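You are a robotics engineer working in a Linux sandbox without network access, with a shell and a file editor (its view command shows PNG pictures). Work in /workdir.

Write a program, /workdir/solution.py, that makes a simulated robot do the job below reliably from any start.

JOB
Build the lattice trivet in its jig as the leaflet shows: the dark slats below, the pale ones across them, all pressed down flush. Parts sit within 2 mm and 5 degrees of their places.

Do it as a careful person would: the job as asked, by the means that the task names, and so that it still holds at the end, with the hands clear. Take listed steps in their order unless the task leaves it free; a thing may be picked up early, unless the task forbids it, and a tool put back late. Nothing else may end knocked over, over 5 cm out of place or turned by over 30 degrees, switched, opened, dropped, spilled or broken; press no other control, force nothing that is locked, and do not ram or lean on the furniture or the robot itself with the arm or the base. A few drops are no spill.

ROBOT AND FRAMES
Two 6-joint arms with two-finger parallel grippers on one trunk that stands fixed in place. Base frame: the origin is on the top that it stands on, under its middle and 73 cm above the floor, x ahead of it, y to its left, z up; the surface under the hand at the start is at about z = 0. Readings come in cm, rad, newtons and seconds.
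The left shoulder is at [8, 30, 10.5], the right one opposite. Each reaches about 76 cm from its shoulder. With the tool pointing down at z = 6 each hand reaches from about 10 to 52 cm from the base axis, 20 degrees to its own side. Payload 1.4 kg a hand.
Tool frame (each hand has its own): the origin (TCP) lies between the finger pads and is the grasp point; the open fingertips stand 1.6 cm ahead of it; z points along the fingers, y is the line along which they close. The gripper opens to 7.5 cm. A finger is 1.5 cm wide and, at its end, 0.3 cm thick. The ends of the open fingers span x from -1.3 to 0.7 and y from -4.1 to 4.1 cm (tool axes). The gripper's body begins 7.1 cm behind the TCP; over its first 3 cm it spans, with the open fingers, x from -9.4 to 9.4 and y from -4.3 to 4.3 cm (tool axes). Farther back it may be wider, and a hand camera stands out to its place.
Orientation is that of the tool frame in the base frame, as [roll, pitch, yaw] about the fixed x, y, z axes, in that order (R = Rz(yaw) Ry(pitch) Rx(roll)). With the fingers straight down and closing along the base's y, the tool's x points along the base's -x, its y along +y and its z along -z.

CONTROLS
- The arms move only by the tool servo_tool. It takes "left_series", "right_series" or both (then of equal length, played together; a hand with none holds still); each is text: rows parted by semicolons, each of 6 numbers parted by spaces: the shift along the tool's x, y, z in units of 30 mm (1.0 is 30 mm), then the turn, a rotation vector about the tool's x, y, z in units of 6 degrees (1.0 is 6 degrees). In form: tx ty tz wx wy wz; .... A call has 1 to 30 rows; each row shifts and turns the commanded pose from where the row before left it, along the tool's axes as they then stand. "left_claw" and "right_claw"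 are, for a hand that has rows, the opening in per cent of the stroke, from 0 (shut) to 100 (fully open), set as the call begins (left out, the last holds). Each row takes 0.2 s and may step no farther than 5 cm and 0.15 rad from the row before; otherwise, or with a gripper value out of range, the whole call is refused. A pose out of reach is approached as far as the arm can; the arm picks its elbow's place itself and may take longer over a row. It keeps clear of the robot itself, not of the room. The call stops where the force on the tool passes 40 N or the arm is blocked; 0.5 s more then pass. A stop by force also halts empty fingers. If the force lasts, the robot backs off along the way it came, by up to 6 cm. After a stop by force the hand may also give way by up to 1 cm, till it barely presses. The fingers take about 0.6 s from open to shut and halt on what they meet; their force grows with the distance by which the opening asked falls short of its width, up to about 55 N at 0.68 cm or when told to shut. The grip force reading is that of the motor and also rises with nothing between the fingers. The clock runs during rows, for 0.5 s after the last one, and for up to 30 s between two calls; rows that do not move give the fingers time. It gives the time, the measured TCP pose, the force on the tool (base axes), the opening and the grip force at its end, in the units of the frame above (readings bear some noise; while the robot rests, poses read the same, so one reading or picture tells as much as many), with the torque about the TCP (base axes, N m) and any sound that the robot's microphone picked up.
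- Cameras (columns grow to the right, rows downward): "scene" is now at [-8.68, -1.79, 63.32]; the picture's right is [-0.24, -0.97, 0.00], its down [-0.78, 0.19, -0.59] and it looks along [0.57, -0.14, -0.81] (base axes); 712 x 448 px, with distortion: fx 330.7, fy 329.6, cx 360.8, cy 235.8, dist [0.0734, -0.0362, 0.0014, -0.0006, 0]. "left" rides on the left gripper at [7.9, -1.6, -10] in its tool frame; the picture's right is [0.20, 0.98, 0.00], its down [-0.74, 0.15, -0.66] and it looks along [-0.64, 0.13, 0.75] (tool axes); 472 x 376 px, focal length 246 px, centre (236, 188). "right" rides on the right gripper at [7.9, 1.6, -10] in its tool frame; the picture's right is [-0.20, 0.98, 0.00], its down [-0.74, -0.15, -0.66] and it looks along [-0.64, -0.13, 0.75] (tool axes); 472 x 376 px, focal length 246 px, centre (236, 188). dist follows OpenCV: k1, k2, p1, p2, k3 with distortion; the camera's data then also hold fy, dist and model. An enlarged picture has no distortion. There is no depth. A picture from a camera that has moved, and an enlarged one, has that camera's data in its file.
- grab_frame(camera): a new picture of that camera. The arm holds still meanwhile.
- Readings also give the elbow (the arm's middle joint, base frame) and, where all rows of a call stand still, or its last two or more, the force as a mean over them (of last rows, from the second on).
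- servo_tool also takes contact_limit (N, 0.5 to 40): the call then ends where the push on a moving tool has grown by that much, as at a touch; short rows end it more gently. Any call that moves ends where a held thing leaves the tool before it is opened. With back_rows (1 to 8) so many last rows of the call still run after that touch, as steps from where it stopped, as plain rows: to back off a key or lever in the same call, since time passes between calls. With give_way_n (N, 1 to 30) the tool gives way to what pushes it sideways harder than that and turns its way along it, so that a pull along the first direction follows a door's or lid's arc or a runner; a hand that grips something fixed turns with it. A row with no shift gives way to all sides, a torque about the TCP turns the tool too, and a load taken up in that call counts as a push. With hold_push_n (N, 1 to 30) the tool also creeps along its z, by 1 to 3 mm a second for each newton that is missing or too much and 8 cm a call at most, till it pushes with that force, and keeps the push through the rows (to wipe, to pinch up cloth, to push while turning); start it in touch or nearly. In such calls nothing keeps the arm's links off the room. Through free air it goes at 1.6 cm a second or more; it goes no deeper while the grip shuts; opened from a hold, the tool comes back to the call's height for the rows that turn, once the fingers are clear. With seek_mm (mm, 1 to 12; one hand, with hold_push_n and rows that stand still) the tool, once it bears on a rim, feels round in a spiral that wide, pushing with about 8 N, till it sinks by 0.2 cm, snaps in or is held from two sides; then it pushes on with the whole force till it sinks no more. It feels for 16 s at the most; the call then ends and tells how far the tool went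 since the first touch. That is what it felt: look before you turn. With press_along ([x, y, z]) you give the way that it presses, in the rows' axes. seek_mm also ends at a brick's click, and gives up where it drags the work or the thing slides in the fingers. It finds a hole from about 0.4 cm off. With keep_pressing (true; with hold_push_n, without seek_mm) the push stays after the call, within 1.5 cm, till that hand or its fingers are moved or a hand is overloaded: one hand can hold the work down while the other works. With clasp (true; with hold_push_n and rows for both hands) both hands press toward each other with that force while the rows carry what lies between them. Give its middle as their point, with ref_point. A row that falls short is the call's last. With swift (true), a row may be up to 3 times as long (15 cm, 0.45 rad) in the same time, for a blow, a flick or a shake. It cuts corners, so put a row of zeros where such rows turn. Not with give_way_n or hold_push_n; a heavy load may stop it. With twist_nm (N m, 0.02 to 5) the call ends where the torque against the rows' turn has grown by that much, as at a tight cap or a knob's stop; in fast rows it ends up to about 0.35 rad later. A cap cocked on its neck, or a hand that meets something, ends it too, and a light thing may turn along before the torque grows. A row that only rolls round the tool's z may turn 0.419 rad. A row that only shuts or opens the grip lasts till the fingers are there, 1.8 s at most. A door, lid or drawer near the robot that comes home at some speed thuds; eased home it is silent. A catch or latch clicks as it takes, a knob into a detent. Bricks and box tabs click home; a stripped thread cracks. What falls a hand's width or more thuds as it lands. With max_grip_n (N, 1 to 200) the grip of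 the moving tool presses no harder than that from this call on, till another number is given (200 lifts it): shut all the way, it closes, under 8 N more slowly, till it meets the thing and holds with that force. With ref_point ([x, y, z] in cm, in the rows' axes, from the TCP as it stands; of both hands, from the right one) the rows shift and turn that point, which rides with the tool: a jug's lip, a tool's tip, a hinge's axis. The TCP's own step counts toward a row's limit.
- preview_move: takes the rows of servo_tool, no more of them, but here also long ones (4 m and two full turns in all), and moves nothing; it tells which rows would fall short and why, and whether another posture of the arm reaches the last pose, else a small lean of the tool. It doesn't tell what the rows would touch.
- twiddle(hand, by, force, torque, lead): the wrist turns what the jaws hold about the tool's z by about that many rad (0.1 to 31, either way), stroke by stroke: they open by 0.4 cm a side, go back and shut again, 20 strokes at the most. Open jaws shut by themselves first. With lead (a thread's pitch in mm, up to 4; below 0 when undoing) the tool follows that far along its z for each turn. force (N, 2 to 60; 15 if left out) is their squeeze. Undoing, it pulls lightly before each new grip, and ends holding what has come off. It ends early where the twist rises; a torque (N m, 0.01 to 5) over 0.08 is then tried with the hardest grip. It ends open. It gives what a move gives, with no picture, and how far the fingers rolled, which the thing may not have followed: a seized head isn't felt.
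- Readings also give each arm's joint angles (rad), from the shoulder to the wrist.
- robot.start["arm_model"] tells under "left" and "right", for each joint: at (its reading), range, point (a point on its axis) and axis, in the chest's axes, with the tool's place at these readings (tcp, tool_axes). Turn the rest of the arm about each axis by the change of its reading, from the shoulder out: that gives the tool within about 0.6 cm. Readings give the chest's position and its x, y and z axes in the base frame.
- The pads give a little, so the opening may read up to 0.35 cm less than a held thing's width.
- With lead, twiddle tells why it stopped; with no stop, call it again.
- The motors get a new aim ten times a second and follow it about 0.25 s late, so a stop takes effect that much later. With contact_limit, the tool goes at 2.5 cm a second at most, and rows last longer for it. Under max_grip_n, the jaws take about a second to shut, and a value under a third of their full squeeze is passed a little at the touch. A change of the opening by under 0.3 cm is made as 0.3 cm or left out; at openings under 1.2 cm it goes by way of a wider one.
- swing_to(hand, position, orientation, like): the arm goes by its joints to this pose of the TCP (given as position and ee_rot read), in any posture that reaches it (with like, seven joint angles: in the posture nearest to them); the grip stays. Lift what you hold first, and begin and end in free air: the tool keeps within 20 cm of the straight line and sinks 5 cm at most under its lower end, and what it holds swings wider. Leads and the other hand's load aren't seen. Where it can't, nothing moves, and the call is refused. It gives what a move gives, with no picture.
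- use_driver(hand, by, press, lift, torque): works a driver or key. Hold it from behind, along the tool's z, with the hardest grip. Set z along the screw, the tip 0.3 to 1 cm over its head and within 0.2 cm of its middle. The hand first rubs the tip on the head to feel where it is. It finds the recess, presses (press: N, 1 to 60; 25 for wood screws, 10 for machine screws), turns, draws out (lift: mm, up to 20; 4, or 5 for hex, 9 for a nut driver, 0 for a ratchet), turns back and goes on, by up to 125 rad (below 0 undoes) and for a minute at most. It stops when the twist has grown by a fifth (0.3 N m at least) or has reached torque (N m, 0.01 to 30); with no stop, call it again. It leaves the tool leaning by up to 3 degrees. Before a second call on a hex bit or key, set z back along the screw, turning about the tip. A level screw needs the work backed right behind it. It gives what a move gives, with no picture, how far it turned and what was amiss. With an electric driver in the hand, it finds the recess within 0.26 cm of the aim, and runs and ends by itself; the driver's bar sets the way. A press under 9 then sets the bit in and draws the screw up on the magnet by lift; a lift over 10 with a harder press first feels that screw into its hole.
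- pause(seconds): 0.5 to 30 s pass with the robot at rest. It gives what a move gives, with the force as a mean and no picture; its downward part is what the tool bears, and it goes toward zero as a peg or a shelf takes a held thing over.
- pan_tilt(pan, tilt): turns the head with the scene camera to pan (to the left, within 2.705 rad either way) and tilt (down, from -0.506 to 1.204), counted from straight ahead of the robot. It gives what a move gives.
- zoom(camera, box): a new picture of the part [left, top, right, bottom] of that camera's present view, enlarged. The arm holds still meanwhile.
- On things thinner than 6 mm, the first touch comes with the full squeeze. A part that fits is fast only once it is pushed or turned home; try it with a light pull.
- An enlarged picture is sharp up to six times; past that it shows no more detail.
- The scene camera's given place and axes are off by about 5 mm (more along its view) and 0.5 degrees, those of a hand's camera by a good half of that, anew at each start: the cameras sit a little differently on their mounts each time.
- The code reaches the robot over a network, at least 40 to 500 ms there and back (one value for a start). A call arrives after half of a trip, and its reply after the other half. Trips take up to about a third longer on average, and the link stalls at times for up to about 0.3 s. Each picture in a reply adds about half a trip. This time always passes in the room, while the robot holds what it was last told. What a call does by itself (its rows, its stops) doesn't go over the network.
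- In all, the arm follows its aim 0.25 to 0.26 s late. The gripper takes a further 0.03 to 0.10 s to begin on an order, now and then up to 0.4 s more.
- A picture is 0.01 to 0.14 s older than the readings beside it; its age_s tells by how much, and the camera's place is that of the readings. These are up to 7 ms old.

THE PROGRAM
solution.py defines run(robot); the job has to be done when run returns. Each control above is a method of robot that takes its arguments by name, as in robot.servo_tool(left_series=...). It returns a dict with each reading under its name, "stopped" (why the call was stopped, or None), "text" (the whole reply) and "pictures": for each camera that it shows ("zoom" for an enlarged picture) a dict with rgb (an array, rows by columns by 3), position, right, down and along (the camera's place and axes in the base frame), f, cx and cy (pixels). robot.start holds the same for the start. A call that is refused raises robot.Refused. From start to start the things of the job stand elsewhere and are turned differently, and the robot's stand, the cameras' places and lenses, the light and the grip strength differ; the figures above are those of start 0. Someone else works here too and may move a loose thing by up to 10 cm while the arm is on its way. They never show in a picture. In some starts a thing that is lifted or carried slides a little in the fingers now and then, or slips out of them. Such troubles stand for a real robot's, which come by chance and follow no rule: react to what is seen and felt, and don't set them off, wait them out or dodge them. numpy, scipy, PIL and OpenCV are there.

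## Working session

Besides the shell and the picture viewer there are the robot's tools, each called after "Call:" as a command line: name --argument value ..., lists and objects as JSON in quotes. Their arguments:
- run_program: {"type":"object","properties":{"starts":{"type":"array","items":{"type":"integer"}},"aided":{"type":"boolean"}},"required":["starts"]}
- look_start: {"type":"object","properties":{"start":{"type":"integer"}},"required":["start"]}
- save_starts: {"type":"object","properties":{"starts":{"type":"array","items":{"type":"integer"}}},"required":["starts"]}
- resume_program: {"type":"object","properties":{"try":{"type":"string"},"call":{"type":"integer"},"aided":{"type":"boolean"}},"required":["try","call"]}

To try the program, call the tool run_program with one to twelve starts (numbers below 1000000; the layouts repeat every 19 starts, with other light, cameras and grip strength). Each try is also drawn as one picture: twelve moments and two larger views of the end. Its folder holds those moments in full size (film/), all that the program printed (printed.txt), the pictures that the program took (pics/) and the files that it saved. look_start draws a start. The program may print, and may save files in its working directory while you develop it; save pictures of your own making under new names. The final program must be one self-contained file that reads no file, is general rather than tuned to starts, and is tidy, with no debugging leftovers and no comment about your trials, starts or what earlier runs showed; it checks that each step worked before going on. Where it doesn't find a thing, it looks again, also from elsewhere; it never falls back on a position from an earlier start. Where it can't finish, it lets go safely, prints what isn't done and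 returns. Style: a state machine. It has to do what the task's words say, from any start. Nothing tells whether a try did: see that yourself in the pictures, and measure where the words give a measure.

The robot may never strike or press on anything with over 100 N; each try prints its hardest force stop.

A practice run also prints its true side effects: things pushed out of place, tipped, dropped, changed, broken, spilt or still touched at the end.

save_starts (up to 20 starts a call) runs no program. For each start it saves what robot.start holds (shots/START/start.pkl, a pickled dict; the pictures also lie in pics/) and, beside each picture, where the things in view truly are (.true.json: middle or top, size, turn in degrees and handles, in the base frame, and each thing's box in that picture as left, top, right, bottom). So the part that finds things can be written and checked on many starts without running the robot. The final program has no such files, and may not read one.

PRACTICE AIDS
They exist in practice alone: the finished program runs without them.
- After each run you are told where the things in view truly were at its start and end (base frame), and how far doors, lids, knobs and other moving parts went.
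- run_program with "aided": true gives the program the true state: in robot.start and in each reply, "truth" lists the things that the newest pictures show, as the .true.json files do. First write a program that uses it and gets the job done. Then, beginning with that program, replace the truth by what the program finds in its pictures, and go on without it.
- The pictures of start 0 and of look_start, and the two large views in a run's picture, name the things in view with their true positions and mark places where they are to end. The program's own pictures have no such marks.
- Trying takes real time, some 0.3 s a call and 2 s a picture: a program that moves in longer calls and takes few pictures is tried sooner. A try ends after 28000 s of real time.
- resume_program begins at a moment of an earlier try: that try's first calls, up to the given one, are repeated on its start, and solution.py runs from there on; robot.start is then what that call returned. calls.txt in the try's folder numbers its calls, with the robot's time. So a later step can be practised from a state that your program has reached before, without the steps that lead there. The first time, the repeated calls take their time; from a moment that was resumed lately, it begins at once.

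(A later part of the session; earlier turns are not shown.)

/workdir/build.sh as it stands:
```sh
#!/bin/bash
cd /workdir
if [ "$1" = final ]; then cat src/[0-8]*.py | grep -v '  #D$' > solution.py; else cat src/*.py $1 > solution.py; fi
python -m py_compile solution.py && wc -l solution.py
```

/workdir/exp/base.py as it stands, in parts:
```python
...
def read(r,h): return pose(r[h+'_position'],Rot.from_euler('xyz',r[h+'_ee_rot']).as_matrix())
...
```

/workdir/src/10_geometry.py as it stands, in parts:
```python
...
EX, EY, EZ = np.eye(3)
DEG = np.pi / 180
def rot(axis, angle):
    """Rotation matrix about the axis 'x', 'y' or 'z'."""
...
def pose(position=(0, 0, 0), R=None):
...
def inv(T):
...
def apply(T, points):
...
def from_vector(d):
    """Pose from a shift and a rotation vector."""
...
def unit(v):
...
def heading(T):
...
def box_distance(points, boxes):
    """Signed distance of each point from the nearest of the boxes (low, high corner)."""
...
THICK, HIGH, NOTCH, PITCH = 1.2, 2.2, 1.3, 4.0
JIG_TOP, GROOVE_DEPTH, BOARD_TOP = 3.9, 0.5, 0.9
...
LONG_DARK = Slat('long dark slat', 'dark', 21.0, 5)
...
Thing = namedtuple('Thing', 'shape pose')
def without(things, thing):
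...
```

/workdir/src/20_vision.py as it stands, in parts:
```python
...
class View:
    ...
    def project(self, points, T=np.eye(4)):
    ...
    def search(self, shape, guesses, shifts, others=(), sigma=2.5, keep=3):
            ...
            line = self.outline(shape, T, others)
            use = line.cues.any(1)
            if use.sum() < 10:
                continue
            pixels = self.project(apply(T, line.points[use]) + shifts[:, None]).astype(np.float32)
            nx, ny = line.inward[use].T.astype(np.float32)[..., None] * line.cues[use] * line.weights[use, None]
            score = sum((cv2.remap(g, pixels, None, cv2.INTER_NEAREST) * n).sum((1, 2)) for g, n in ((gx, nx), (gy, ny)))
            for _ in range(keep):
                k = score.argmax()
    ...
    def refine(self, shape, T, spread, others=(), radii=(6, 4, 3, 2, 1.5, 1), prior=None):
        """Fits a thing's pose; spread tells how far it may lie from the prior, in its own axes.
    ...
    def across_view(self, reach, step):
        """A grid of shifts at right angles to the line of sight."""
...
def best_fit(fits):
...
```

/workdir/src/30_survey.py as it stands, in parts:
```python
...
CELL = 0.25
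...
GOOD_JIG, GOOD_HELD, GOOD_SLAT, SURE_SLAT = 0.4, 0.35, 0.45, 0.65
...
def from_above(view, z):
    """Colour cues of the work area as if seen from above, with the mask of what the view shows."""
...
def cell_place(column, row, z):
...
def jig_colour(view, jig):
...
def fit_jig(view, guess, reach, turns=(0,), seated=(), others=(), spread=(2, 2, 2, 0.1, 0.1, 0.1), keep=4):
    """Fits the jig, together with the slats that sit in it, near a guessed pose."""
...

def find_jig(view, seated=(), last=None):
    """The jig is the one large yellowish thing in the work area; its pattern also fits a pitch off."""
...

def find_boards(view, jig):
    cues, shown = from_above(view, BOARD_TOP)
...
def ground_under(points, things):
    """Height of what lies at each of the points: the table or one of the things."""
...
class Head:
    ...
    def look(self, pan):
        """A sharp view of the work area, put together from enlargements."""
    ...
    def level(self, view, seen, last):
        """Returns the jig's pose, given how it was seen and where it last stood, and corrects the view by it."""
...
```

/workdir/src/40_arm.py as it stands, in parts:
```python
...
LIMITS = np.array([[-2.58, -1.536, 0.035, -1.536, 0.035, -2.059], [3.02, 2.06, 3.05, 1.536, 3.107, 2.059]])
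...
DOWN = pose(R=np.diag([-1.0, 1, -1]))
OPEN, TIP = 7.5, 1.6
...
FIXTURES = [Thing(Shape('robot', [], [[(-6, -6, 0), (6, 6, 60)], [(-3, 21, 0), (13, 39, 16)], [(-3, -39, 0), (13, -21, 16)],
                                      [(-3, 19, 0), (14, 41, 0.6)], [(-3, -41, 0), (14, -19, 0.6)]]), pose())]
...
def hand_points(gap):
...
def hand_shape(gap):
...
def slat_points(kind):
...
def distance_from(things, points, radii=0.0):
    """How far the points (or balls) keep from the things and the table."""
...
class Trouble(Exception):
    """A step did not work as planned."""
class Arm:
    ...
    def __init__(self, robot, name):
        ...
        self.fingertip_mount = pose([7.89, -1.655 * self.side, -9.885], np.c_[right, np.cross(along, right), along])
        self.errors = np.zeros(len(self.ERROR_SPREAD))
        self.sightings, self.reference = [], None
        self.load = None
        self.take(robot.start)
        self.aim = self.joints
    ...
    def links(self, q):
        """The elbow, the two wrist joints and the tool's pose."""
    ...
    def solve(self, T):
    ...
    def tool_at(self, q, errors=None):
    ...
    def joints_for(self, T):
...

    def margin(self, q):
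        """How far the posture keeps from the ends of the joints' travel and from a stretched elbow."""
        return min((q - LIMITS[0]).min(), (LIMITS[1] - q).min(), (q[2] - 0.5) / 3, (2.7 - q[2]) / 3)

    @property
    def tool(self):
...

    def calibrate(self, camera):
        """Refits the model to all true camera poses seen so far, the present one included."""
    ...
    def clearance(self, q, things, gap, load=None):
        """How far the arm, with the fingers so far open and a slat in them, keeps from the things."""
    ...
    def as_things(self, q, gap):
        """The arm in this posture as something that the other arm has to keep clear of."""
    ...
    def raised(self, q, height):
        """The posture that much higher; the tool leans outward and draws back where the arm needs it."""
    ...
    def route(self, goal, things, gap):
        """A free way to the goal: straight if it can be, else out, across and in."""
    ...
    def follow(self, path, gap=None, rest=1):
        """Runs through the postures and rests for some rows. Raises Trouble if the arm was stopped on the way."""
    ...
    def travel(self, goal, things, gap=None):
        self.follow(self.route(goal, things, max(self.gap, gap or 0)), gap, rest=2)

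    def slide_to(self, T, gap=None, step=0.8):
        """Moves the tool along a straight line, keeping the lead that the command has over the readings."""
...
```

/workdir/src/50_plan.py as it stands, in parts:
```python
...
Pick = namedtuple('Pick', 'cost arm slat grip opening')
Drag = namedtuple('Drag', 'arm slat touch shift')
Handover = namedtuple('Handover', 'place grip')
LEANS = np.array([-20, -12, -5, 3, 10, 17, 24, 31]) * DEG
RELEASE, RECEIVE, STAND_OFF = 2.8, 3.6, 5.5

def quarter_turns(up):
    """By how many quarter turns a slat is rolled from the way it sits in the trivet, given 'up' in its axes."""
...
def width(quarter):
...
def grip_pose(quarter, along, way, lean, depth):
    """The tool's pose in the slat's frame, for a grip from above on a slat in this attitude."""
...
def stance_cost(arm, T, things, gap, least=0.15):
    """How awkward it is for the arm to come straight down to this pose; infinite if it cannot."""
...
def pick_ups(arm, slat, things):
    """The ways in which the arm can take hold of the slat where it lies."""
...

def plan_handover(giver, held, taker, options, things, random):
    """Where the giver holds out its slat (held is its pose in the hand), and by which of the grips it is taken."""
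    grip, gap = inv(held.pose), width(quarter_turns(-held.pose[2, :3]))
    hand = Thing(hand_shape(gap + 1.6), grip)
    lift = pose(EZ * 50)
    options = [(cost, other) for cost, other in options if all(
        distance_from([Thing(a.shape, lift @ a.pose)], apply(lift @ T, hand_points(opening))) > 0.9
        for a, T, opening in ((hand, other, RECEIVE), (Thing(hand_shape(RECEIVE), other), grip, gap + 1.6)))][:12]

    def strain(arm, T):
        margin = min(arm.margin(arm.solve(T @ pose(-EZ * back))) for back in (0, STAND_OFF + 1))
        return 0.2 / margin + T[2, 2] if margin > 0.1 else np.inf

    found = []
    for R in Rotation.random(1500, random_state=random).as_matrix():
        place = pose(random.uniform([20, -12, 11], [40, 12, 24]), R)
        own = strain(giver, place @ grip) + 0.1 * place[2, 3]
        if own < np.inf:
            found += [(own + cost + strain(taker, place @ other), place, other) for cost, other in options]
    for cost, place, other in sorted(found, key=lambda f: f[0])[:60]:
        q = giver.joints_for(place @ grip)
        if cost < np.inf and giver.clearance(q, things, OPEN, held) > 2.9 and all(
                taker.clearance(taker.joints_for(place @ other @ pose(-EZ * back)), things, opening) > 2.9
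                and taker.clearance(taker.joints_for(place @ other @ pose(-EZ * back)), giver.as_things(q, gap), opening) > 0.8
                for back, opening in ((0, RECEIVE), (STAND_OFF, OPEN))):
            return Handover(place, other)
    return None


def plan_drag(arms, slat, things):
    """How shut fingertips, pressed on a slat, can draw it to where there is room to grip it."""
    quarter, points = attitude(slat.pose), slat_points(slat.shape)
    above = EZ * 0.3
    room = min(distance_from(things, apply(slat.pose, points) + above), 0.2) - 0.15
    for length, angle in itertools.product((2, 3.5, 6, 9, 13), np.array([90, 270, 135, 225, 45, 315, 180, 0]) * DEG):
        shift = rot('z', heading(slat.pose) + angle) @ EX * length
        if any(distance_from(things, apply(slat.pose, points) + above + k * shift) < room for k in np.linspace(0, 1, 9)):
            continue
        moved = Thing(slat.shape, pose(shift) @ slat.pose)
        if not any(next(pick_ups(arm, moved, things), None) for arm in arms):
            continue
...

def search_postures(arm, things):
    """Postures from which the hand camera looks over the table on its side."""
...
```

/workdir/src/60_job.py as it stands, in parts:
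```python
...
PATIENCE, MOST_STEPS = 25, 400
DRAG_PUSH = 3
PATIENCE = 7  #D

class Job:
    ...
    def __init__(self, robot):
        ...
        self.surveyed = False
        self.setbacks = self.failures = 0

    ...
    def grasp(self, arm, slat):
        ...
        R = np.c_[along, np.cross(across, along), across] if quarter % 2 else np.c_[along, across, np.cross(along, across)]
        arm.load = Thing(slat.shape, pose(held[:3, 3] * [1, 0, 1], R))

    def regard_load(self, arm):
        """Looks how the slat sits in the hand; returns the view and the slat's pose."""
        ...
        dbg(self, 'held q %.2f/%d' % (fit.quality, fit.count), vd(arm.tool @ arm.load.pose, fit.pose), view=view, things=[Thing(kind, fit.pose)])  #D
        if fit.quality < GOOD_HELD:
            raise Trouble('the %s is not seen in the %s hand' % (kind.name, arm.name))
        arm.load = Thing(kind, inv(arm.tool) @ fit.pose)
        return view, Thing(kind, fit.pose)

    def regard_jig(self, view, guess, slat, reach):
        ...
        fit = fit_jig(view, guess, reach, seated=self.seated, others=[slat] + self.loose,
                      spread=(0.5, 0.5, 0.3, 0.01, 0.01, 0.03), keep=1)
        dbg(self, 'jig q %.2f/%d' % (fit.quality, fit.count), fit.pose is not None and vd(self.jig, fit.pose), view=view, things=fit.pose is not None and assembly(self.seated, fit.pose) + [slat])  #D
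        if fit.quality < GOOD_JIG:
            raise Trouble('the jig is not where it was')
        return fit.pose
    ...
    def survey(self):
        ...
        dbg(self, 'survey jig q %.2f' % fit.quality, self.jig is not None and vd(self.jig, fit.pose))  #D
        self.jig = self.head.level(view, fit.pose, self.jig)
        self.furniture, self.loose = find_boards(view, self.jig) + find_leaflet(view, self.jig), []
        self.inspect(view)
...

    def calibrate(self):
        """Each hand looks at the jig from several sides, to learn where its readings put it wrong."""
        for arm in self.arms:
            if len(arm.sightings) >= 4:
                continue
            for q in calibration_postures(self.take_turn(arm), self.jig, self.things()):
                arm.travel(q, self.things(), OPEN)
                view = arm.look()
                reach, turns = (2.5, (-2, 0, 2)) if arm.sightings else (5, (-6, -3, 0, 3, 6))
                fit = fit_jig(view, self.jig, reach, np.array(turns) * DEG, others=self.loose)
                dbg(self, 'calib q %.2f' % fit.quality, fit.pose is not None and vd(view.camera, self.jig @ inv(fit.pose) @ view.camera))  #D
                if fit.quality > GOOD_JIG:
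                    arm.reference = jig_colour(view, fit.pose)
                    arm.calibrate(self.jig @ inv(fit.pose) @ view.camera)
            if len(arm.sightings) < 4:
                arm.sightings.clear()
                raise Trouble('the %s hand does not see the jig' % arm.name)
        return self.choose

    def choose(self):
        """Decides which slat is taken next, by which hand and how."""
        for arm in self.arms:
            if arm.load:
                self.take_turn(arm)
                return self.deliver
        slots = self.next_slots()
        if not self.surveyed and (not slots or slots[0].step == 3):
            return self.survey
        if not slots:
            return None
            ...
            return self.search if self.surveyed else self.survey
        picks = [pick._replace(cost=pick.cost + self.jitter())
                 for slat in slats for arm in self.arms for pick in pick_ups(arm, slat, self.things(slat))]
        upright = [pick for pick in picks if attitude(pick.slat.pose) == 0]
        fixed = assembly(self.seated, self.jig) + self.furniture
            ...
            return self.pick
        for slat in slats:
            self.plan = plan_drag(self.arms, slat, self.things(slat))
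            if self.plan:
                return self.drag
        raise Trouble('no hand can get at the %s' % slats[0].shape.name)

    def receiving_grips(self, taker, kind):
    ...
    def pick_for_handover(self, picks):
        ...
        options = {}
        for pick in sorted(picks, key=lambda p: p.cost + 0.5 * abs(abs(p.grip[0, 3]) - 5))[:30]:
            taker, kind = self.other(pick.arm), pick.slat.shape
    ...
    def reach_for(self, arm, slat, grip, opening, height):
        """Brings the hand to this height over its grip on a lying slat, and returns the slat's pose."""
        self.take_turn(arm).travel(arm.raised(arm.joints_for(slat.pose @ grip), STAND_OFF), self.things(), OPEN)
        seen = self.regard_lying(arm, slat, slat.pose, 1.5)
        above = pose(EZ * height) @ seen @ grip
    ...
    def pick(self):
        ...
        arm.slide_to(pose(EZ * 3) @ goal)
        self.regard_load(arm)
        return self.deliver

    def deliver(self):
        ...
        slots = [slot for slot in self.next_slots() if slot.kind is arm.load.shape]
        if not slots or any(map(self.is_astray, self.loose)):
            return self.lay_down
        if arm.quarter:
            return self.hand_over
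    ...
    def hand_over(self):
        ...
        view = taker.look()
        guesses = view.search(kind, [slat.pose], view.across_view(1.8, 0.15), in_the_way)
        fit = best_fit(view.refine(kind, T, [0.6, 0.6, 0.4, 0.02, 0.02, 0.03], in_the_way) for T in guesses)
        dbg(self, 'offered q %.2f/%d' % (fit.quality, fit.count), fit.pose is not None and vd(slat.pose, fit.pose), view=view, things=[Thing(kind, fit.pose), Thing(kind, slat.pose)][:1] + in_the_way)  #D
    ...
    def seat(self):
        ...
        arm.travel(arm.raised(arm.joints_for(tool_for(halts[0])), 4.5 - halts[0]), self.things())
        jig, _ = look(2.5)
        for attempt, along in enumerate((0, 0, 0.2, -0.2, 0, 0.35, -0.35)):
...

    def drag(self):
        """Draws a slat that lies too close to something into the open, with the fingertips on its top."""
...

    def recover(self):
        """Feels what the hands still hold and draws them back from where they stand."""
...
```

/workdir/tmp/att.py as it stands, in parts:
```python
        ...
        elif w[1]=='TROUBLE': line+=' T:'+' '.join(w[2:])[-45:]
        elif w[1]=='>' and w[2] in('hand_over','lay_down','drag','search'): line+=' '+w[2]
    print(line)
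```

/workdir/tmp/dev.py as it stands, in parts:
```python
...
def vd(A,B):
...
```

```bash
cd /workdir && cat > tmp/t21.py <<'E'
exec(open('/workdir/tmp/off.py').read())
j,L,NN=job_at('018_start1',86)
slat=[s for s in j.loose if s.shape is LONG_DARK][0]
arm=j.arms[1]
p=list(pick_ups(arm,slat,j.things(slat)))[0]
q=arm.joints_for(slat.pose@p.grip)
for h in (0,2,4,5.5,8):
    g=arm.raised(q,h);T=arm.tool_at(g);elbow,pitch,wrist,_=arm.links(g)
    balls=np.vstack([np.linspace(elbow,pitch,5),wrist,apply(T,[-4.4,0,-13])])
    print(h,T[:3,3],[(t.shape.look,round(distance_from([t],apply(T,hand_points(OPEN))),1),round(distance_from([t],balls,4.5),1)) for t in j.things()+FIXTURES if min(distance_from([t],apply(T,hand_points(OPEN))),distance_from([t],balls,4.5))<1],elbow)
j,L,NN=job_at('018_start9',356)
slat=j.loose[0];print(slat.pose)
for giver in j.arms:
  taker=j.other(giver)
  opts=j.receiving_grips(taker,slat.shape)
  print(giver.name,len(opts),sum(c<6 for c,g in opts))
  for p in sorted(pick_ups(giver,slat,j.things(slat)),key=lambda p:p.cost)[:30:3]:
    held=Thing(slat.shape,inv(p.grip));grip=p.grip;gap=1.2
    hand = Thing(hand_shape(gap + 1.6), grip);lift = pose(EZ * 50)
    o=[(cost, other) for cost, other in opts if all(
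        distance_from([Thing(a.shape, lift @ a.pose)], apply(lift @ T, hand_points(opening))) > 0.9
        for a, T, opening in ((hand, other, RECEIVE), (Thing(hand_shape(RECEIVE), other), grip, gap + 1.6)))]
    t0=time.time();h=plan_handover(giver,held,taker,opts,j.things(slat),j.random)
    print('%.1f'%p.cost,p.grip[:3,3],p.grip[:3,2],p.grip[:3,0],len(o),[round(c,1) for c,_ in o[:3]],h is not None,'%.1f'%(time.time()-t0))
E
python tmp/t21.py
```

```text
0 [17.16 16.56  1.98] [('jig', np.float64(0.3), 3), ('dark', np.float64(0.3), 3), ('board', np.float64(0.3), 3), ('board', np.float64(0.3), 3), ('leaflet', np.float64(0.3), 3), ('pale', np.float64(0.3), 3), ('dark', np.float64(0.3), 3), ('dark', np.float64(0.3), 3), ('pale', np.float64(0.3), 3), ('pale', np.float64(0.3), 3), ('dark', np.float64(0.3), 3), ('pale', np.float64(0.3), 3), ('pale', np.float64(0.3), 3), ('robot', np.float64(-2.1), np.float64(0.4))] [10.63 -7.87 27.  ]
2 [17.16 16.56  3.98] [('robot', np.float64(-2.1), np.float64(0.5))] [10.63 -7.83 26.94]
4 [17.16 16.56  5.98] [('robot', np.float64(-1.9), np.float64(0.6))] [10.53 -8.34 27.58]
5.5 [17.16 16.56  7.48] [('robot', np.float64(-1.1), np.float64(0.8))] [10.42 -8.85 28.18]
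8 [17.16 16.56  9.98] [('robot', np.float64(-0.1), np.float64(1.0))] [10.21 -9.87 29.27]
[[ -0.97   0.23  -0.    39.46]
 [  0.23   0.97   0.   -38.35]
 [  0.    -0.    -1.     1.1 ]
 [  0.     0.     0.     1.  ]]
left 72 20
right 74 24
1.1 [ 0.49  0.   -1.53] [-0.05 -0.    1.  ] [1.   0.   0.05] 44 [np.float64(4.3), np.float64(4.3), np.float64(4.5)] False 0.2
1.3 [ 0.54  0.   -1.58] [ 0.21 -0.    0.98] [ 0.98  0.   -0.21] 43 [np.float64(4.3), np.float64(4.3), np.float64(4.5)] False 0.2
1.7 [ 0.47  0.   -1.77] [-0.17 -0.    0.98] [0.98 0.   0.17] 46 [np.float64(4.3), np.float64(4.3), np.float64(4.5)] False 0.2
1.9 [ 0.35  0.   -1.93] [-0.05 -0.    1.  ] [1.   0.   0.05] 46 [np.float64(4.3), np.float64(4.3), np.float64(4.5)] False 0.2
2.1 [ 0.25  0.   -1.98] [ 0.21 -0.    0.98] [ 0.98  0.   -0.21] 46 [np.float64(4.3), np.float64(4.3), np.float64(4.5)] False 0.2
2.7 [ 0.51  0.   -1.99] [-0.29 -0.    0.96] [0.96 0.   0.29] 46 [np.float64(4.3), np.float64(4.3), np.float64(4.5)] True 0.3
3.2 [ 0.55  0.   -1.55] [-0.52 -0.    0.86] [0.86 0.   0.52] 46 [np.float64(4.3), np.float64(4.3), np.float64(4.5)] False 0.3
3.3 [-3.2   0.   -1.57] [-0.17 -0.    0.98] [0.98 0.   0.17] 51 [np.float64(1.8), np.float64(1.8), np.float64(1.8)] False 0.3
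3.6 [-3.31  0.   -1.74] [ 0.09 -0.    1.  ] [ 1.    0.   -0.09] 50 [np.float64(1.8), np.float64(1.8), np.float64(1.8)] True 0.2
4.0 [-3.35  0.   -1.93] [-0.05 -0.    1.  ] [1.   0.   0.05] 51 [np.float64(1.8), np.float64(1.8), np.float64(1.8)] True 0.3
```

```bash
cd /workdir && cat > tmp/t21.py <<'E'
exec(open('/workdir/tmp/off.py').read())
from scipy.optimize import minimize
j,L,NN=job_at('018_start9',356)
rng=np.random.default_rng(0)
giver,taker=j.arms[1],j.arms[0]
for q in (2,1,3):
 for wg,wt,lg,lt in itertools.product((1,-1),(1,-1),(3,20),(3,)):
  grip=grip_pose(q,-3.7,wg,lg*DEG,1.2 if q==2 else .9);other=grip_pose(0,0,wt,lt*DEG,1.2)
  def m(place): return min(arm.margin(arm.solve(place@g@pose(-EZ*b))) for arm,g in((giver,grip),(taker,other)) for b in (0,6.5))
  S=[pose(rng.uniform([20,-12,11],[40,12,24]),R) for R in Rotation.random(3000,random_state=rng).as_matrix()]
  M=np.array([m(s) for s in S]);best=S[M.argmax()];b=M.max()
  for k in range(600):
    d=rng.normal(0,1,6)*[2,2,2,.15,.15,.15]*(1-k/650);c=best@from_vector(d)
    if 11<c[2,3]<30 and m(c)>b: best,b=c,m(c)
  print(q,wg,wt,lg,lt,(M>.1).sum(),'%.2f %.2f'%(M.max(),b),best[:3,3],(best@grip)[:3,2],(best@grip)[:3,0],(best@other)[:3,0])
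E
python tmp/t21.py
```

```text
2 1 1 3 3 0 -0.02 0.18 [35.94  5.17 29.15] [-0.11  0.99  0.07] [-0.99 -0.1  -0.07] [-0.98 -0.21 -0.07]
2 1 1 20 3 0 -0.02 0.19 [ 40.41 -10.92  29.88] [ 0.28  0.94 -0.21] [-0.95  0.24 -0.2 ] [-0.98 -0.15 -0.1 ]
2 1 -1 3 3 0 0.02 0.13 [35.8   4.14 24.39] [-0.13  0.99  0.07] [0.95 0.1  0.28] [-0.95 -0.1  -0.28]
2 1 -1 20 3 0 0.03 0.18 [42.58  4.66 26.36] [0.13 0.99 0.  ] [-0.95  0.12  0.3 ] [ 0.94  0.17 -0.28]
2 -1 1 3 3 0 0.01 0.11 [39.81 -5.21 22.56] [-0.03  0.99 -0.15] [-0.59  0.1   0.8 ] [ 0.59 -0.1  -0.8 ]
2 -1 1 20 3 0 0.05 0.11 [30.08 15.62 29.96] [-0.44  0.89 -0.11] [-0.69 -0.26  0.67] [ 0.53  0.51 -0.68]
2 -1 -1 3 3 0 0.03 0.15 [39.71 -1.09 15.81] [0.09 1.   0.04] [-1.    0.09 -0.04] [-1.   -0.01 -0.04]
2 -1 -1 20 3 0 -0.04 0.26 [50.08 -9.57 18.94] [ 0.38  0.92 -0.08] [-0.87  0.38  0.31] [-0.95 -0.01  0.32]
1 1 1 3 3 0 -0.03 0.17 [32.05 -6.18 12.49] [-0.19  0.84 -0.51] [0.08 0.53 0.85] [0.14 0.49 0.86]
1 1 1 20 3 0 -0.07 0.16 [30.78 -6.96 12.67] [-0.13  0.87 -0.48] [0.11 0.5  0.86] [0.2  0.17 0.97]
1 1 -1 3 3 5 0.20 0.29 [31.59  0.5  15.45] [ 0.62  0.13 -0.77] [ 0.74 -0.43  0.52] [-0.72  0.39 -0.58]
1 1 -1 20 3 4 0.16 0.31 [25.49  2.42 25.5 ] [ 0.74  0.34 -0.57] [ 0.67 -0.41  0.62] [-0.37  0.46 -0.81]
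1 -1 1 3 3 9 0.23 0.32 [29.13 -0.82 15.36] [-0.23  0.91 -0.35] [-0.91 -0.33 -0.25] [0.91 0.36 0.19]
1 -1 1 20 3 10 0.22 0.32 [32.11  1.91 20.03] [-0.14  0.94 -0.3 ] [-0.75 -0.3  -0.59] [0.69 0.59 0.41]
1 -1 -1 3 3 37 0.33 0.35 [34.55 -2.01 25.38] [ 0.7   0.43 -0.57] [-0.7   0.28 -0.65] [-0.73  0.21 -0.65]
1 -1 -1 20 3 43 0.33 0.35 [31.27 -5.2  24.5 ] [ 0.46  0.61 -0.64] [-0.87  0.16 -0.47] [-0.96 -0.1  -0.25]
3 1 1 3 3 27 0.26 0.35 [37.87 -4.88 27.45] [ 0.52  0.56 -0.65] [-0.8   0.05 -0.59] [-0.81 -0.02 -0.58]
3 1 1 20 3 19 0.32 0.35 [43.92  8.68 17.93] [ 0.41  0.68 -0.61] [-0.87  0.08 -0.48] [-0.94 -0.19 -0.28]
3 1 -1 3 3 5 0.17 0.30 [26.53  2.59 26.01] [-0.09  0.82 -0.57] [-0.85 -0.36 -0.39] [0.87 0.38 0.32]
3 1 -1 20 3 8 0.21 0.34 [33.63  1.52 22.15] [-0.07  0.87 -0.48] [-0.89 -0.27 -0.36] [0.84 0.53 0.13]
3 -1 1 3 3 4 0.22 0.30 [28.4  -1.76 24.04] [ 0.45  0.41 -0.8 ] [ 0.88 -0.34  0.32] [-0.86  0.32 -0.39]
3 -1 1 20 3 8 0.25 0.30 [22.38  3.39 28.24] [ 0.71  0.41 -0.58] [ 0.71 -0.34  0.62] [-0.42  0.41 -0.81]
3 -1 -1 3 3 0 0.04 0.20 [ 35.83 -12.52  11.03] [-0.06  0.71 -0.7 ] [0.35 0.67 0.65] [0.4  0.62 0.67]
3 -1 -1 20 3 0 -0.04 0.21 [34.15 -3.02 20.66] [ 0.95 -0.2  -0.24] [ 0.15 -0.38  0.91] [-0.2  -0.33  0.92]
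```

```bash
cd /workdir && cat > tmp/p1.py <<'E'
exec(open('/workdir/tmp/ed.py').read())
# arm
sub(A,'''    def margin(self, q):
        """How far the posture keeps from the ends of the joints' travel and from a stretched elbow."""
        return min((q - LIMITS[0]).min(), (LIMITS[1] - q).min(), (q[2] - 0.5) / 3, (2.7 - q[2]) / 3)
''','''    def margins(self, q):
        """How far the posture keeps from the ends of the joints' travel and from a stretched elbow."""
        return np.concatenate([q - LIMITS[0], LIMITS[1] - q, [(q[2] - 0.5) / 3, (2.7 - q[2]) / 3]])

    def margin(self, q):
        return self.margins(q).min()
''')
sub(A,'''        self.errors = np.zeros(len(self.ERROR_SPREAD))
        self.sightings, self.reference = [], None
        self.load = None
''','''        self.load = self.reference = None
        self.forget_calibration()
''')
sub(A,'''    def calibrate(self, camera):''','''    def forget_calibration(self):
        self.errors, self.sightings, self.calibrated = np.zeros(len(self.ERROR_SPREAD)), [], False

    def calibrate(self, camera):''')
# plan
sub(P,"Drag = namedtuple('Drag', 'arm slat touch shift')","Push = namedtuple('Push', 'arm slat touch shift')")
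between(P,"def plan_handover(","def search_postures",'''def plan_handover(giver, held, taker, options, things, random):
    """Where the giver holds out its slat (held is its pose in the hand), and by which of the grips it is taken."""
    grip, gap = inv(held.pose), width(quarter_turns(-held.pose[2, :3]))
    corners = np.array(list(itertools.product((-9.4, 9.9), (-4.3, 4.3), (-7, -11.5))))

    def hands_fit(other):
        lift, hands = pose(EZ * 50), ((grip, gap + 1.6), (other, RECEIVE))
        return all(distance_from([Thing(hand_shape(a_gap), lift @ a)], apply(lift @ b, hand_points(b_gap))) > 0.9
                   for (a, a_gap), (b, b_gap) in (hands, hands[::-1]))

    def stances(place, other):
        return [(arm, place @ T @ pose(-EZ * back)) for arm, T in ((giver, grip), (taker, other)) for back in (0, STAND_OFF + 1)]

    def strain(place, other):
        parts = [(abs(place[:3, 3] - [31, 0, 12]) - [8, 10, 1]) * 0.005]
        for arm, T in stances(place, other):
            parts += [0.25 - arm.margins(arm.solve(T)), (10 - apply(T, corners)[:, 2]) * 0.05]
        return np.maximum(np.concatenate(parts), 0)

    def is_free(place, other):
        in_the_way = giver.as_things(giver.joints_for(place @ grip), gap)
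        postures = [(arm, arm.joints_for(T)) for arm, T in stances(place, other)]
        return (all(arm.margin(q) > 0.07 and arm.clearance(q, things, OPEN) > 2.9 for arm, q in postures)
                and giver.clearance(postures[0][1], things, gap, held) > 2.9
                and all(taker.clearance(q, in_the_way, opening) > 0.8 for (_, q), opening in zip(postures[2:], (RECEIVE, OPEN))))

    found = []
    for cost, other in itertools.islice((o for o in options if hands_fit(o[1])), 12):
        if found and cost > min(f[0] for f in found) - 0.5:
            break
        starts = [pose([32, 0, 17], R) for R in Rotation.random(120, random_state=random).as_matrix()]
        for start in sorted(starts, key=lambda place: np.linalg.norm(strain(place, other)))[:3]:
            best = least_squares(lambda d: strain(start @ from_vector(d), other), np.zeros(6),
                                 x_scale=[20, 20, 20, 1, 1, 1], max_nfev=25)
            place = start @ from_vector(best.x)
            if is_free(place, other):
                found.append((cost + 5 * np.linalg.norm(best.fun), Handover(place, other)))
    return min(found, key=lambda f: f[0], default=(0, None))[1]


def push_touches(arms, slat, way, length, things):
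    """The tool poses, with costs and arms, from which shut fingertips can push a slat so far along the way."""
    points = apply(slat.pose, slat_points(slat.shape))
    tip = slat.pose[:3, 3] + way[:, 0] * (((points - slat.pose[:3, 3]) @ way[:, 0]).min() - RUN_UP)
    ground = ground_under(tip + np.linspace(-0.5, RUN_UP - 0.3, 5)[:, None] * way[:, 0], things).max()
    if ground > points[:, 2].max() - 0.25:
        return
    tip[2] = max(points[:, 2].min() + 0.45, ground - 0.2)
    clear_of_ground = pose(EZ * max(ground + 0.6 - tip[2], 0))
    for arm, side, lean, tilt in itertools.product(arms, (90, -90), LEANS[1::2], np.array([-15, 0, 15]) * DEG):
        T = pose(tip, way @ rot('y', tilt) @ rot('z', side * DEG) @ rot('y', -lean)) @ DOWN @ pose(-EZ * TIP)
        cost = max(stance_cost(arm, pose(way[:, 0] * k * (length + RUN_UP)) @ clear_of_ground @ T, things, 0.2) for k in (0, 0.5, 1))
        yield cost + 1.5 * np.hypot(lean, tilt), arm, T


def plan_push(arms, slat, things):
    """How a slat can be pushed, by its side or its end, to where there is room to grip it."""
    points = apply(slat.pose, slat_points(slat.shape)) + EZ * 0.3
    room = min(distance_from(things, points), 0.2) - 0.15
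    for length, angle in itertools.product((2.5, 4, 6, 9, 13, 18), np.array([90, 270, 180, 0]) * DEG):
        way = rot('z', heading(slat.pose) + angle)
        shift = way[:, 0] * length
        moved = Thing(slat.shape, pose(shift) @ slat.pose)
        if (all(distance_from(things, points + k * shift) > room for k in np.linspace(0, 1, 9))
                and any(next(pick_ups(arm, moved, things), None) for arm in arms)):
            best = cheapest(push_touches(arms, slat, way, length, things), lambda touch: 0)
            if best:
                return Push(best[1], slat, inv(slat.pose) @ best[2], shift)
    return None


''')
sub(P,"RELEASE, RECEIVE, STAND_OFF = 2.8, 3.6, 5.5","RELEASE, RECEIVE, STAND_OFF, RUN_UP = 2.8, 3.6, 5.5, 1.0")
# vision: sign-free search
sub(V,'''            use = line.cues.any(1)
            if use.sum() < 10:
                continue
            pixels = self.project(apply(T, line.points[use]) + shifts[:, None]).astype(np.float32)
            nx, ny = line.inward[use].T.astype(np.float32)[..., None] * line.cues[use] * line.weights[use, None]
            score = sum((cv2.remap(g, pixels, None, cv2.INTER_NEAREST) * n).sum((1, 2)) for g, n in ((gx, nx), (gy, ny)))
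''','''            signed = line.cues.any(1).sum() >= 10
            use = line.cues.any(1) | ~signed
            if use.sum() < 10:
                continue
            pixels = self.project(apply(T, line.points[use]) + shifts[:, None]).astype(np.float32)
            normals = (line.inward * line.weights[:, None])[use].T.astype(np.float32)[..., None]
            rise = sum(cv2.remap(g, pixels, None, cv2.INTER_NEAREST) * n for g, n in zip((gx, gy), normals))
            score = (rise * line.cues[use]).sum((1, 2)) if signed else abs(rise).max(2).sum(1)
''')
# survey
between(S,"def find_jig(","def find_boards",'''def best_of_aliases(view, fit, seated=(), others=()):
    """The jig's pattern also fits a pitch off: this tries the neighbouring poses as well."""
    guesses = [] if fit.pose is None else [fit.pose @ pose(way * PITCH) for way in (EX, -EX, EY, -EY)]
    return best_fit([fit] + [fit_jig(view, T, 1, seated=seated, others=others, keep=1) for T in guesses])


def find_jig(view, seated=(), last=None):
    """The jig is the one large yellowish thing in the work area."""
    cues, shown = from_above(view, JIG_TOP)
    cues -= np.median(cues[shown], axis=0)
    yellow = shown & (cues[..., 2] < -0.12) & (cues[..., 1] < 0.15)
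    mass = cv2.GaussianBlur(yellow.astype(np.float32), (0, 0), 6 / CELL)
    fit = fit_jig(view, pose(cell_place(*cv2.minMaxLoc(mass)[3], JIG_TOP)), 6, np.arange(0, 180, 4) * DEG, seated)
    unmoved = [] if last is None else [fit_jig(view, last, 1, seated=seated, keep=1)]
    return best_fit([best_of_aliases(view, fit, seated)] + unmoved)


''')
# job
sub(J,"DRAG_PUSH = 3\n","")
sub(J,'''        self.jig = self.head.level(view, fit.pose, self.jig)
''','''        last, self.jig = self.jig, self.head.level(view, fit.pose, self.jig)
        for arm in self.arms:
            arm.calibrated |= self.jig is last and len(arm.sightings) >= 4
''')
between(J,"    def calibrate(self):","    def choose(self):",'''    def calibrate(self):
        """Each hand looks at the jig from several sides, to learn where its readings put it wrong.

        The result counts once the next survey has shown that the jig stood still meanwhile.
        """
        arms = [arm for arm in self.arms if not arm.calibrated]
        for arm in arms:
            self.take_turn(arm).forget_calibration()
            for q in calibration_postures(arm, self.jig, self.things()):
                arm.travel(q, self.things(), OPEN)
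                view = arm.look()
                reach, turns = (2.5, (-2, 0, 2)) if arm.sightings else (5, (-6, -3, 0, 3, 6))
                fit = fit_jig(view, self.jig, reach, np.array(turns) * DEG, self.seated, self.loose)
                if not arm.sightings:
                    fit = best_of_aliases(view, fit, self.seated, self.loose)
                dbg(self, 'calib q %.2f' % fit.quality, fit.pose is not None and vd(view.camera, self.jig @ inv(fit.pose) @ view.camera), fit.pose is not None and vd(self.jig, fit.pose))  #D
                if fit.quality < GOOD_JIG:
                    continue
                if np.linalg.norm(fit.pose[:3, 3] - self.jig[:3, 3]) > reach:
                    arm.forget_calibration()
                    break
                arm.reference = jig_colour(view, fit.pose)
                arm.calibrate(self.jig @ inv(fit.pose) @ view.camera)
            if len(arm.sightings) < 4:
                arm.forget_calibration()
                raise Trouble('the %s hand does not see the jig where it was' % arm.name)
        return self.survey if arms else self.choose

''')
sub(J,'''        for slat in slats:
            self.plan = plan_drag(self.arms, slat, self.things(slat))
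            if self.plan:
                return self.drag
        raise Trouble('no hand can get at the %s' % slats[0].shape.name)
''','''        self.plan = slats
        return self.make_room

    def make_room(self):
        """No hand can grip these slats as they lie: plans to take a neighbour away, or to push one into the open."""
        slats = self.plan
        points = np.vstack([apply(slat.pose, slat_points(slat.shape)) for slat in slats])
        neighbours = [slat for slat in self.loose if box_distance(apply(inv(slat.pose), points), slat.shape.boxes).min() < 1.5]
        self.plan = cheapest(self.picks(neighbours), lambda pick: 0)
        if self.plan:
            return self.pick
        for slat in slats:
            self.plan = plan_push(self.arms, slat, self.things(slat))
            if self.plan:
                return self.push
        raise Trouble('no hand can get at the %s' % slats[0].shape.name)

    def picks(self, slats):
        return [pick._replace(cost=pick.cost + self.jitter())
                for slat in slats for arm in self.arms for pick in pick_ups(arm, slat, self.things(slat))]
''')
sub(J,'''        picks = [pick._replace(cost=pick.cost + self.jitter())
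                 for slat in slats for arm in self.arms for pick in pick_ups(arm, slat, self.things(slat))]
''','''        picks = self.picks(slats)
''')
sub(J,"abs(abs(p.grip[0, 3]) - 5))[:30]:","abs(abs(p.grip[0, 3]) - 5))[:12]:")
sub(J,'''        self.take_turn(arm).travel(arm.raised(arm.joints_for(slat.pose @ grip), STAND_OFF), self.things(), OPEN)
''','''        lookout = arm.raised(arm.joints_for(slat.pose @ grip), STAND_OFF)
        gap = OPEN if arm.clearance(lookout, self.things(), OPEN) > 1 else opening
        self.take_turn(arm).travel(lookout, self.things(), gap)
''')
sub(A,"self.follow(self.route(goal, things, max(self.gap, gap or 0)), gap, rest=2)","self.follow(self.route(goal, things, self.gap if gap is None else gap), gap, rest=2)")
between(J,"    def drag(self):","    def recover(self):",'''    def push(self):
        """Pushes a slat that lies too close to something into the open."""
        arm, slat, touch, shift = self.plan
        dbg(self, 'push', arm.name, shift, touch[:3, 3])  #D
        start = self.reach_for(arm, slat, touch, 0, 2.2) @ touch
        arm.slide_to(start, step=0.5)
        dbg(self, 'at push', arm.tool[:3, 3] - start[:3, 3], arm.force)  #D
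        arm.slide_to(pose(shift + unit(shift) * RUN_UP) @ start, step=0.4)
        dbg(self, 'pushed', arm.tool[:3, 3] - start[:3, 3], arm.force)  #D
        arm.slide_to(pose(EZ * 3 - unit(shift) * 0.5) @ arm.tool)
        self.loose = without(self.loose, slat) + [Thing(slat.shape, pose(shift) @ slat.pose)]
        self.setbacks += 1
        return self.survey

''')
# held doubts
sub(J,'''        if fit.quality < GOOD_HELD:
            raise Trouble('the %s is not seen in the %s hand' % (kind.name, arm.name))
        arm.load = Thing(kind, inv(arm.tool) @ fit.pose)
''','''        if fit.quality < GOOD_HELD:
            raise Trouble('the %s is not seen in the %s hand' % (kind.name, arm.name))
        arm.load = Thing(kind, inv(arm.tool) @ fit.pose)
''')
sub(J,'''        if not slots or any(map(self.is_astray, self.loose)):
            return self.lay_down
''','''        if not slots or any(map(self.is_astray, self.loose)) or self.failures > self.failures_at_grasp + 1:
            return self.lay_down
''')
sub(J,"        arm.load = Thing(slat.shape, pose(held[:3, 3] * [1, 0, 1], R))\n","        arm.load = Thing(slat.shape, pose(held[:3, 3] * [1, 0, 1], R))\n        self.failures_at_grasp = self.failures\n")
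sub(J,"self.setbacks = self.failures = 0","self.setbacks = self.failures = self.failures_at_grasp = 0")
sub(J,'''        self.regard_load(arm)
        arm.slide_to(pose(-EZ * 0.4) @ place''','''        with contextlib.suppress(Trouble):
            self.regard_load(arm)
        arm.slide_to(pose(-EZ * 0.4) @ place''')
sub(J,'''                      spread=(0.5, 0.5, 0.3, 0.01, 0.01, 0.03), keep=1)
''','''                      spread=(0.5, 0.5, 0.3, 0.01, 0.01, 0.03), keep=1)
        if reach > 1:
            fit = best_of_aliases(view, fit, self.seated, [slat] + self.loose)
''')
sub(J,'''        if fit.quality < GOOD_JIG:
            raise Trouble('the jig is not where it was')''','''        if fit.quality < GOOD_JIG or np.linalg.norm(fit.pose[:3, 3] - guess[:3, 3]) > reach + 0.4:
            raise Trouble('the jig is not where it was')''')
sub(J,"jig, _ = look(2.5)","jig, _ = look(1.5)")
sub(J,'''        guesses = view.search(kind, [slat.pose], view.across_view(1.8, 0.15), in_the_way)
''','''        guesses = [slat.pose] + view.search(kind, [slat.pose], view.across_view(1.8, 0.15), in_the_way, keep=5)
''')
E
python tmp/p1.py && ./build.sh && cat > tmp/t21.py <<'E'
exec(open('/workdir/tmp/off.py').read())
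j,L,NN=job_at('018_start9',356)
slat=j.loose[0]
giver=j.arms[1];taker=j.arms[0]
opts=j.receiving_grips(taker,slat.shape)
for p in sorted(pick_ups(giver,slat,j.things(slat)),key=lambda p:p.cost)[:30:3]:
    t0=time.time();h=plan_handover(giver,Thing(slat.shape,inv(p.grip)),taker,opts,j.things(slat),j.random)
    print('%.1f'%p.cost,p.grip[:3,3],h and (h.place[:3,3],h.grip[:3,3],'%.2f %.2f'%(giver.margin(giver.solve(h.place@p.grip)),taker.margin(taker.solve(h.place@h.grip)))),'%.1f'%(time.time()-t0))
    if h:
        try:
            q=giver.joints_for(h.place@p.grip);giver.load=Thing(slat.shape,inv(p.grip));r=giver.route(q,j.things(slat),1.2)
            r2=taker.route(taker.joints_for(h.place@h.grip@pose(-EZ*STAND_OFF)),j.things(slat)+giver.as_things(q,1.2)+[Thing(slat.shape,h.place)],OPEN);print('    ',len(r),len(r2))
        except Trouble as e: print('   ',e)
j,L,NN=job_at('018_start1',298);slat=j.loose[0];t0=time.time()
p=plan_push(j.arms,slat,j.things(slat));print(p.arm.name,p.shift,slat.pose@p.touch,time.time()-t0)
j,L,NN=job_at('018_start1',369)
for N in NN:
  if N['tag'].startswith('offered'):
    v=view_of(L,N);H=[M for M in NN if M['n']<N['n'] and M['tag'].startswith('held')][-1];kind,T=T_(H['things'])[0]
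    way=[Thing(hand_shape(2.1),H['tools'][1 if H['loads'][1] is not None else 0])]
    G_=[T]+v.search(kind,[T],v.across_view(1.8,.15),way,keep=5)
    for G in G_:
        f=v.refine(kind,G,[0.6, 0.6, 0.4, 0.02, 0.02, 0.03],way);print(N['n'],'%.2f/%d'%(f.quality,f.count),vd(T,f.pose))
E
python tmp/t21.py
```

```text
1759 solution.py
1.1 [ 0.49  0.   -1.53] (array([ 41.02, -10.5 ,  26.96]), array([-4.19,  0.  ,  1.54]), '0.29 0.29') 0.1
     23 38
1.3 [ 0.54  0.   -1.58] (array([42.03, 11.47, 24.28]), array([-4.19,  0.  ,  1.54]), '0.29 0.25') 0.1
     35 21
1.7 [ 0.47  0.   -1.77] (array([ 42.48, -10.29,  24.21]), array([-4.19,  0.  ,  1.54]), '0.24 0.30') 0.1
     23 36
1.9 [ 0.35  0.   -1.93] (array([39.59,  6.49, 32.17]), array([4.19, 0.  , 1.54]), '0.28 0.31') 0.3
     30 30
2.1 [ 0.25  0.   -1.98] (array([42.31, 11.47, 24.11]), array([-4.19,  0.  ,  1.54]), '0.29 0.25') 0.1
     37 21
2.7 [ 0.51  0.   -1.99] (array([ 41.91, -10.97,  25.48]), array([-4.19,  0.  ,  1.53]), '0.25 0.31') 0.5
     23 33
3.2 [ 0.55  0.   -1.55] (array([40.46, -9.51, 21.3 ]), array([-4.19,  0.  ,  1.54]), '0.25 0.32') 0.1
     23 29
3.3 [-3.2   0.   -1.57] (array([44.86, -2.23, 23.05]), array([ 0.5 , -0.  ,  1.57]), '0.28 0.28') 0.2
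     31 34
3.6 [-3.31  0.   -1.74] (array([42.24, 11.15, 17.53]), array([-0.5 ,  0.  ,  1.57]), '0.29 0.25') 0.1
     35 21
4.0 [-3.35  0.   -1.93] (array([42.24, 12.05, 20.08]), array([-0.5 ,  0.  ,  1.57]), '0.29 0.25') 0.1
     34 21
right [-0.19 -2.49  0.  ] [[ -1.     0.07   0.05  29.96]
 [  0.07   1.    -0.   -38.37]
 [ -0.05  -0.    -1.     2.3 ]
 [  0.     0.     0.     1.  ]] 0.08657145500183105
108 0.60/91 [-0.14 -0.02 -0.28 -0.28  0.46  0.28]
108 0.60/91 [-0.09 -0.02 -0.35 -0.24  0.25  0.26]
108 0.48/81 [-1.14 -0.13 -1.13  0.03 -0.68  0.67]
108 0.43/93 [ 0.17  0.05  0.57 -0.55 -0.37 -0.1 ]
108 0.29/99 [ 0.84  0.12  1.22 -0.35  0.01  0.03]
108 0.42/85 [-0.7  -0.09 -0.87 -0.07  0.1   0.43]
369 0.55/43 [-0.24 -0.11 -0.11  0.04  0.06 -0.03]
369 0.23/55 [ 0.15  0.95  0.32 -0.02  0.   -0.08]
369 0.23/44 [-0.77  1.06 -0.53  0.   -0.    0.03]
369 0.19/58 [ 0.78  0.88  0.93  0.    0.   -0.04]
369 0.55/43 [-0.21 -0.1  -0.15  0.02  0.02 -0.05]
369 0.26/43 [-1.3   1.22 -1.12 -0.01 -0.01  0.03]
390 0.71/30 [-0.3   0.02 -0.04 -0.1  -0.02  0.06]
390 0.72/29 [-0.28  0.03 -0.09 -0.11 -0.03  0.08]
390 0.49/39 [ 0.95 -0.03  0.4   0.11 -0.05  0.06]
390 0.66/30 [-0.39  0.05 -0.37 -0.2  -0.06  0.05]
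390 0.29/36 [-0.82  1.25 -0.22  0.01 -0.01  0.14]
390 0.51/27 [-1.27  0.12 -0.84 -0.04 -0.04  0.08]
```

```bash
cd /workdir && sed -i 's/- \[8, 10, 1\]) \* 0.005\]/- [8, 10, 1]) * [0.005, 0.005, 0.012]]/' src/50_plan.py && sed -i "s/'drag','search'/'push','make_room','search'/" tmp/att.py && ./build.sh
```

```text
1759 solution.py
```

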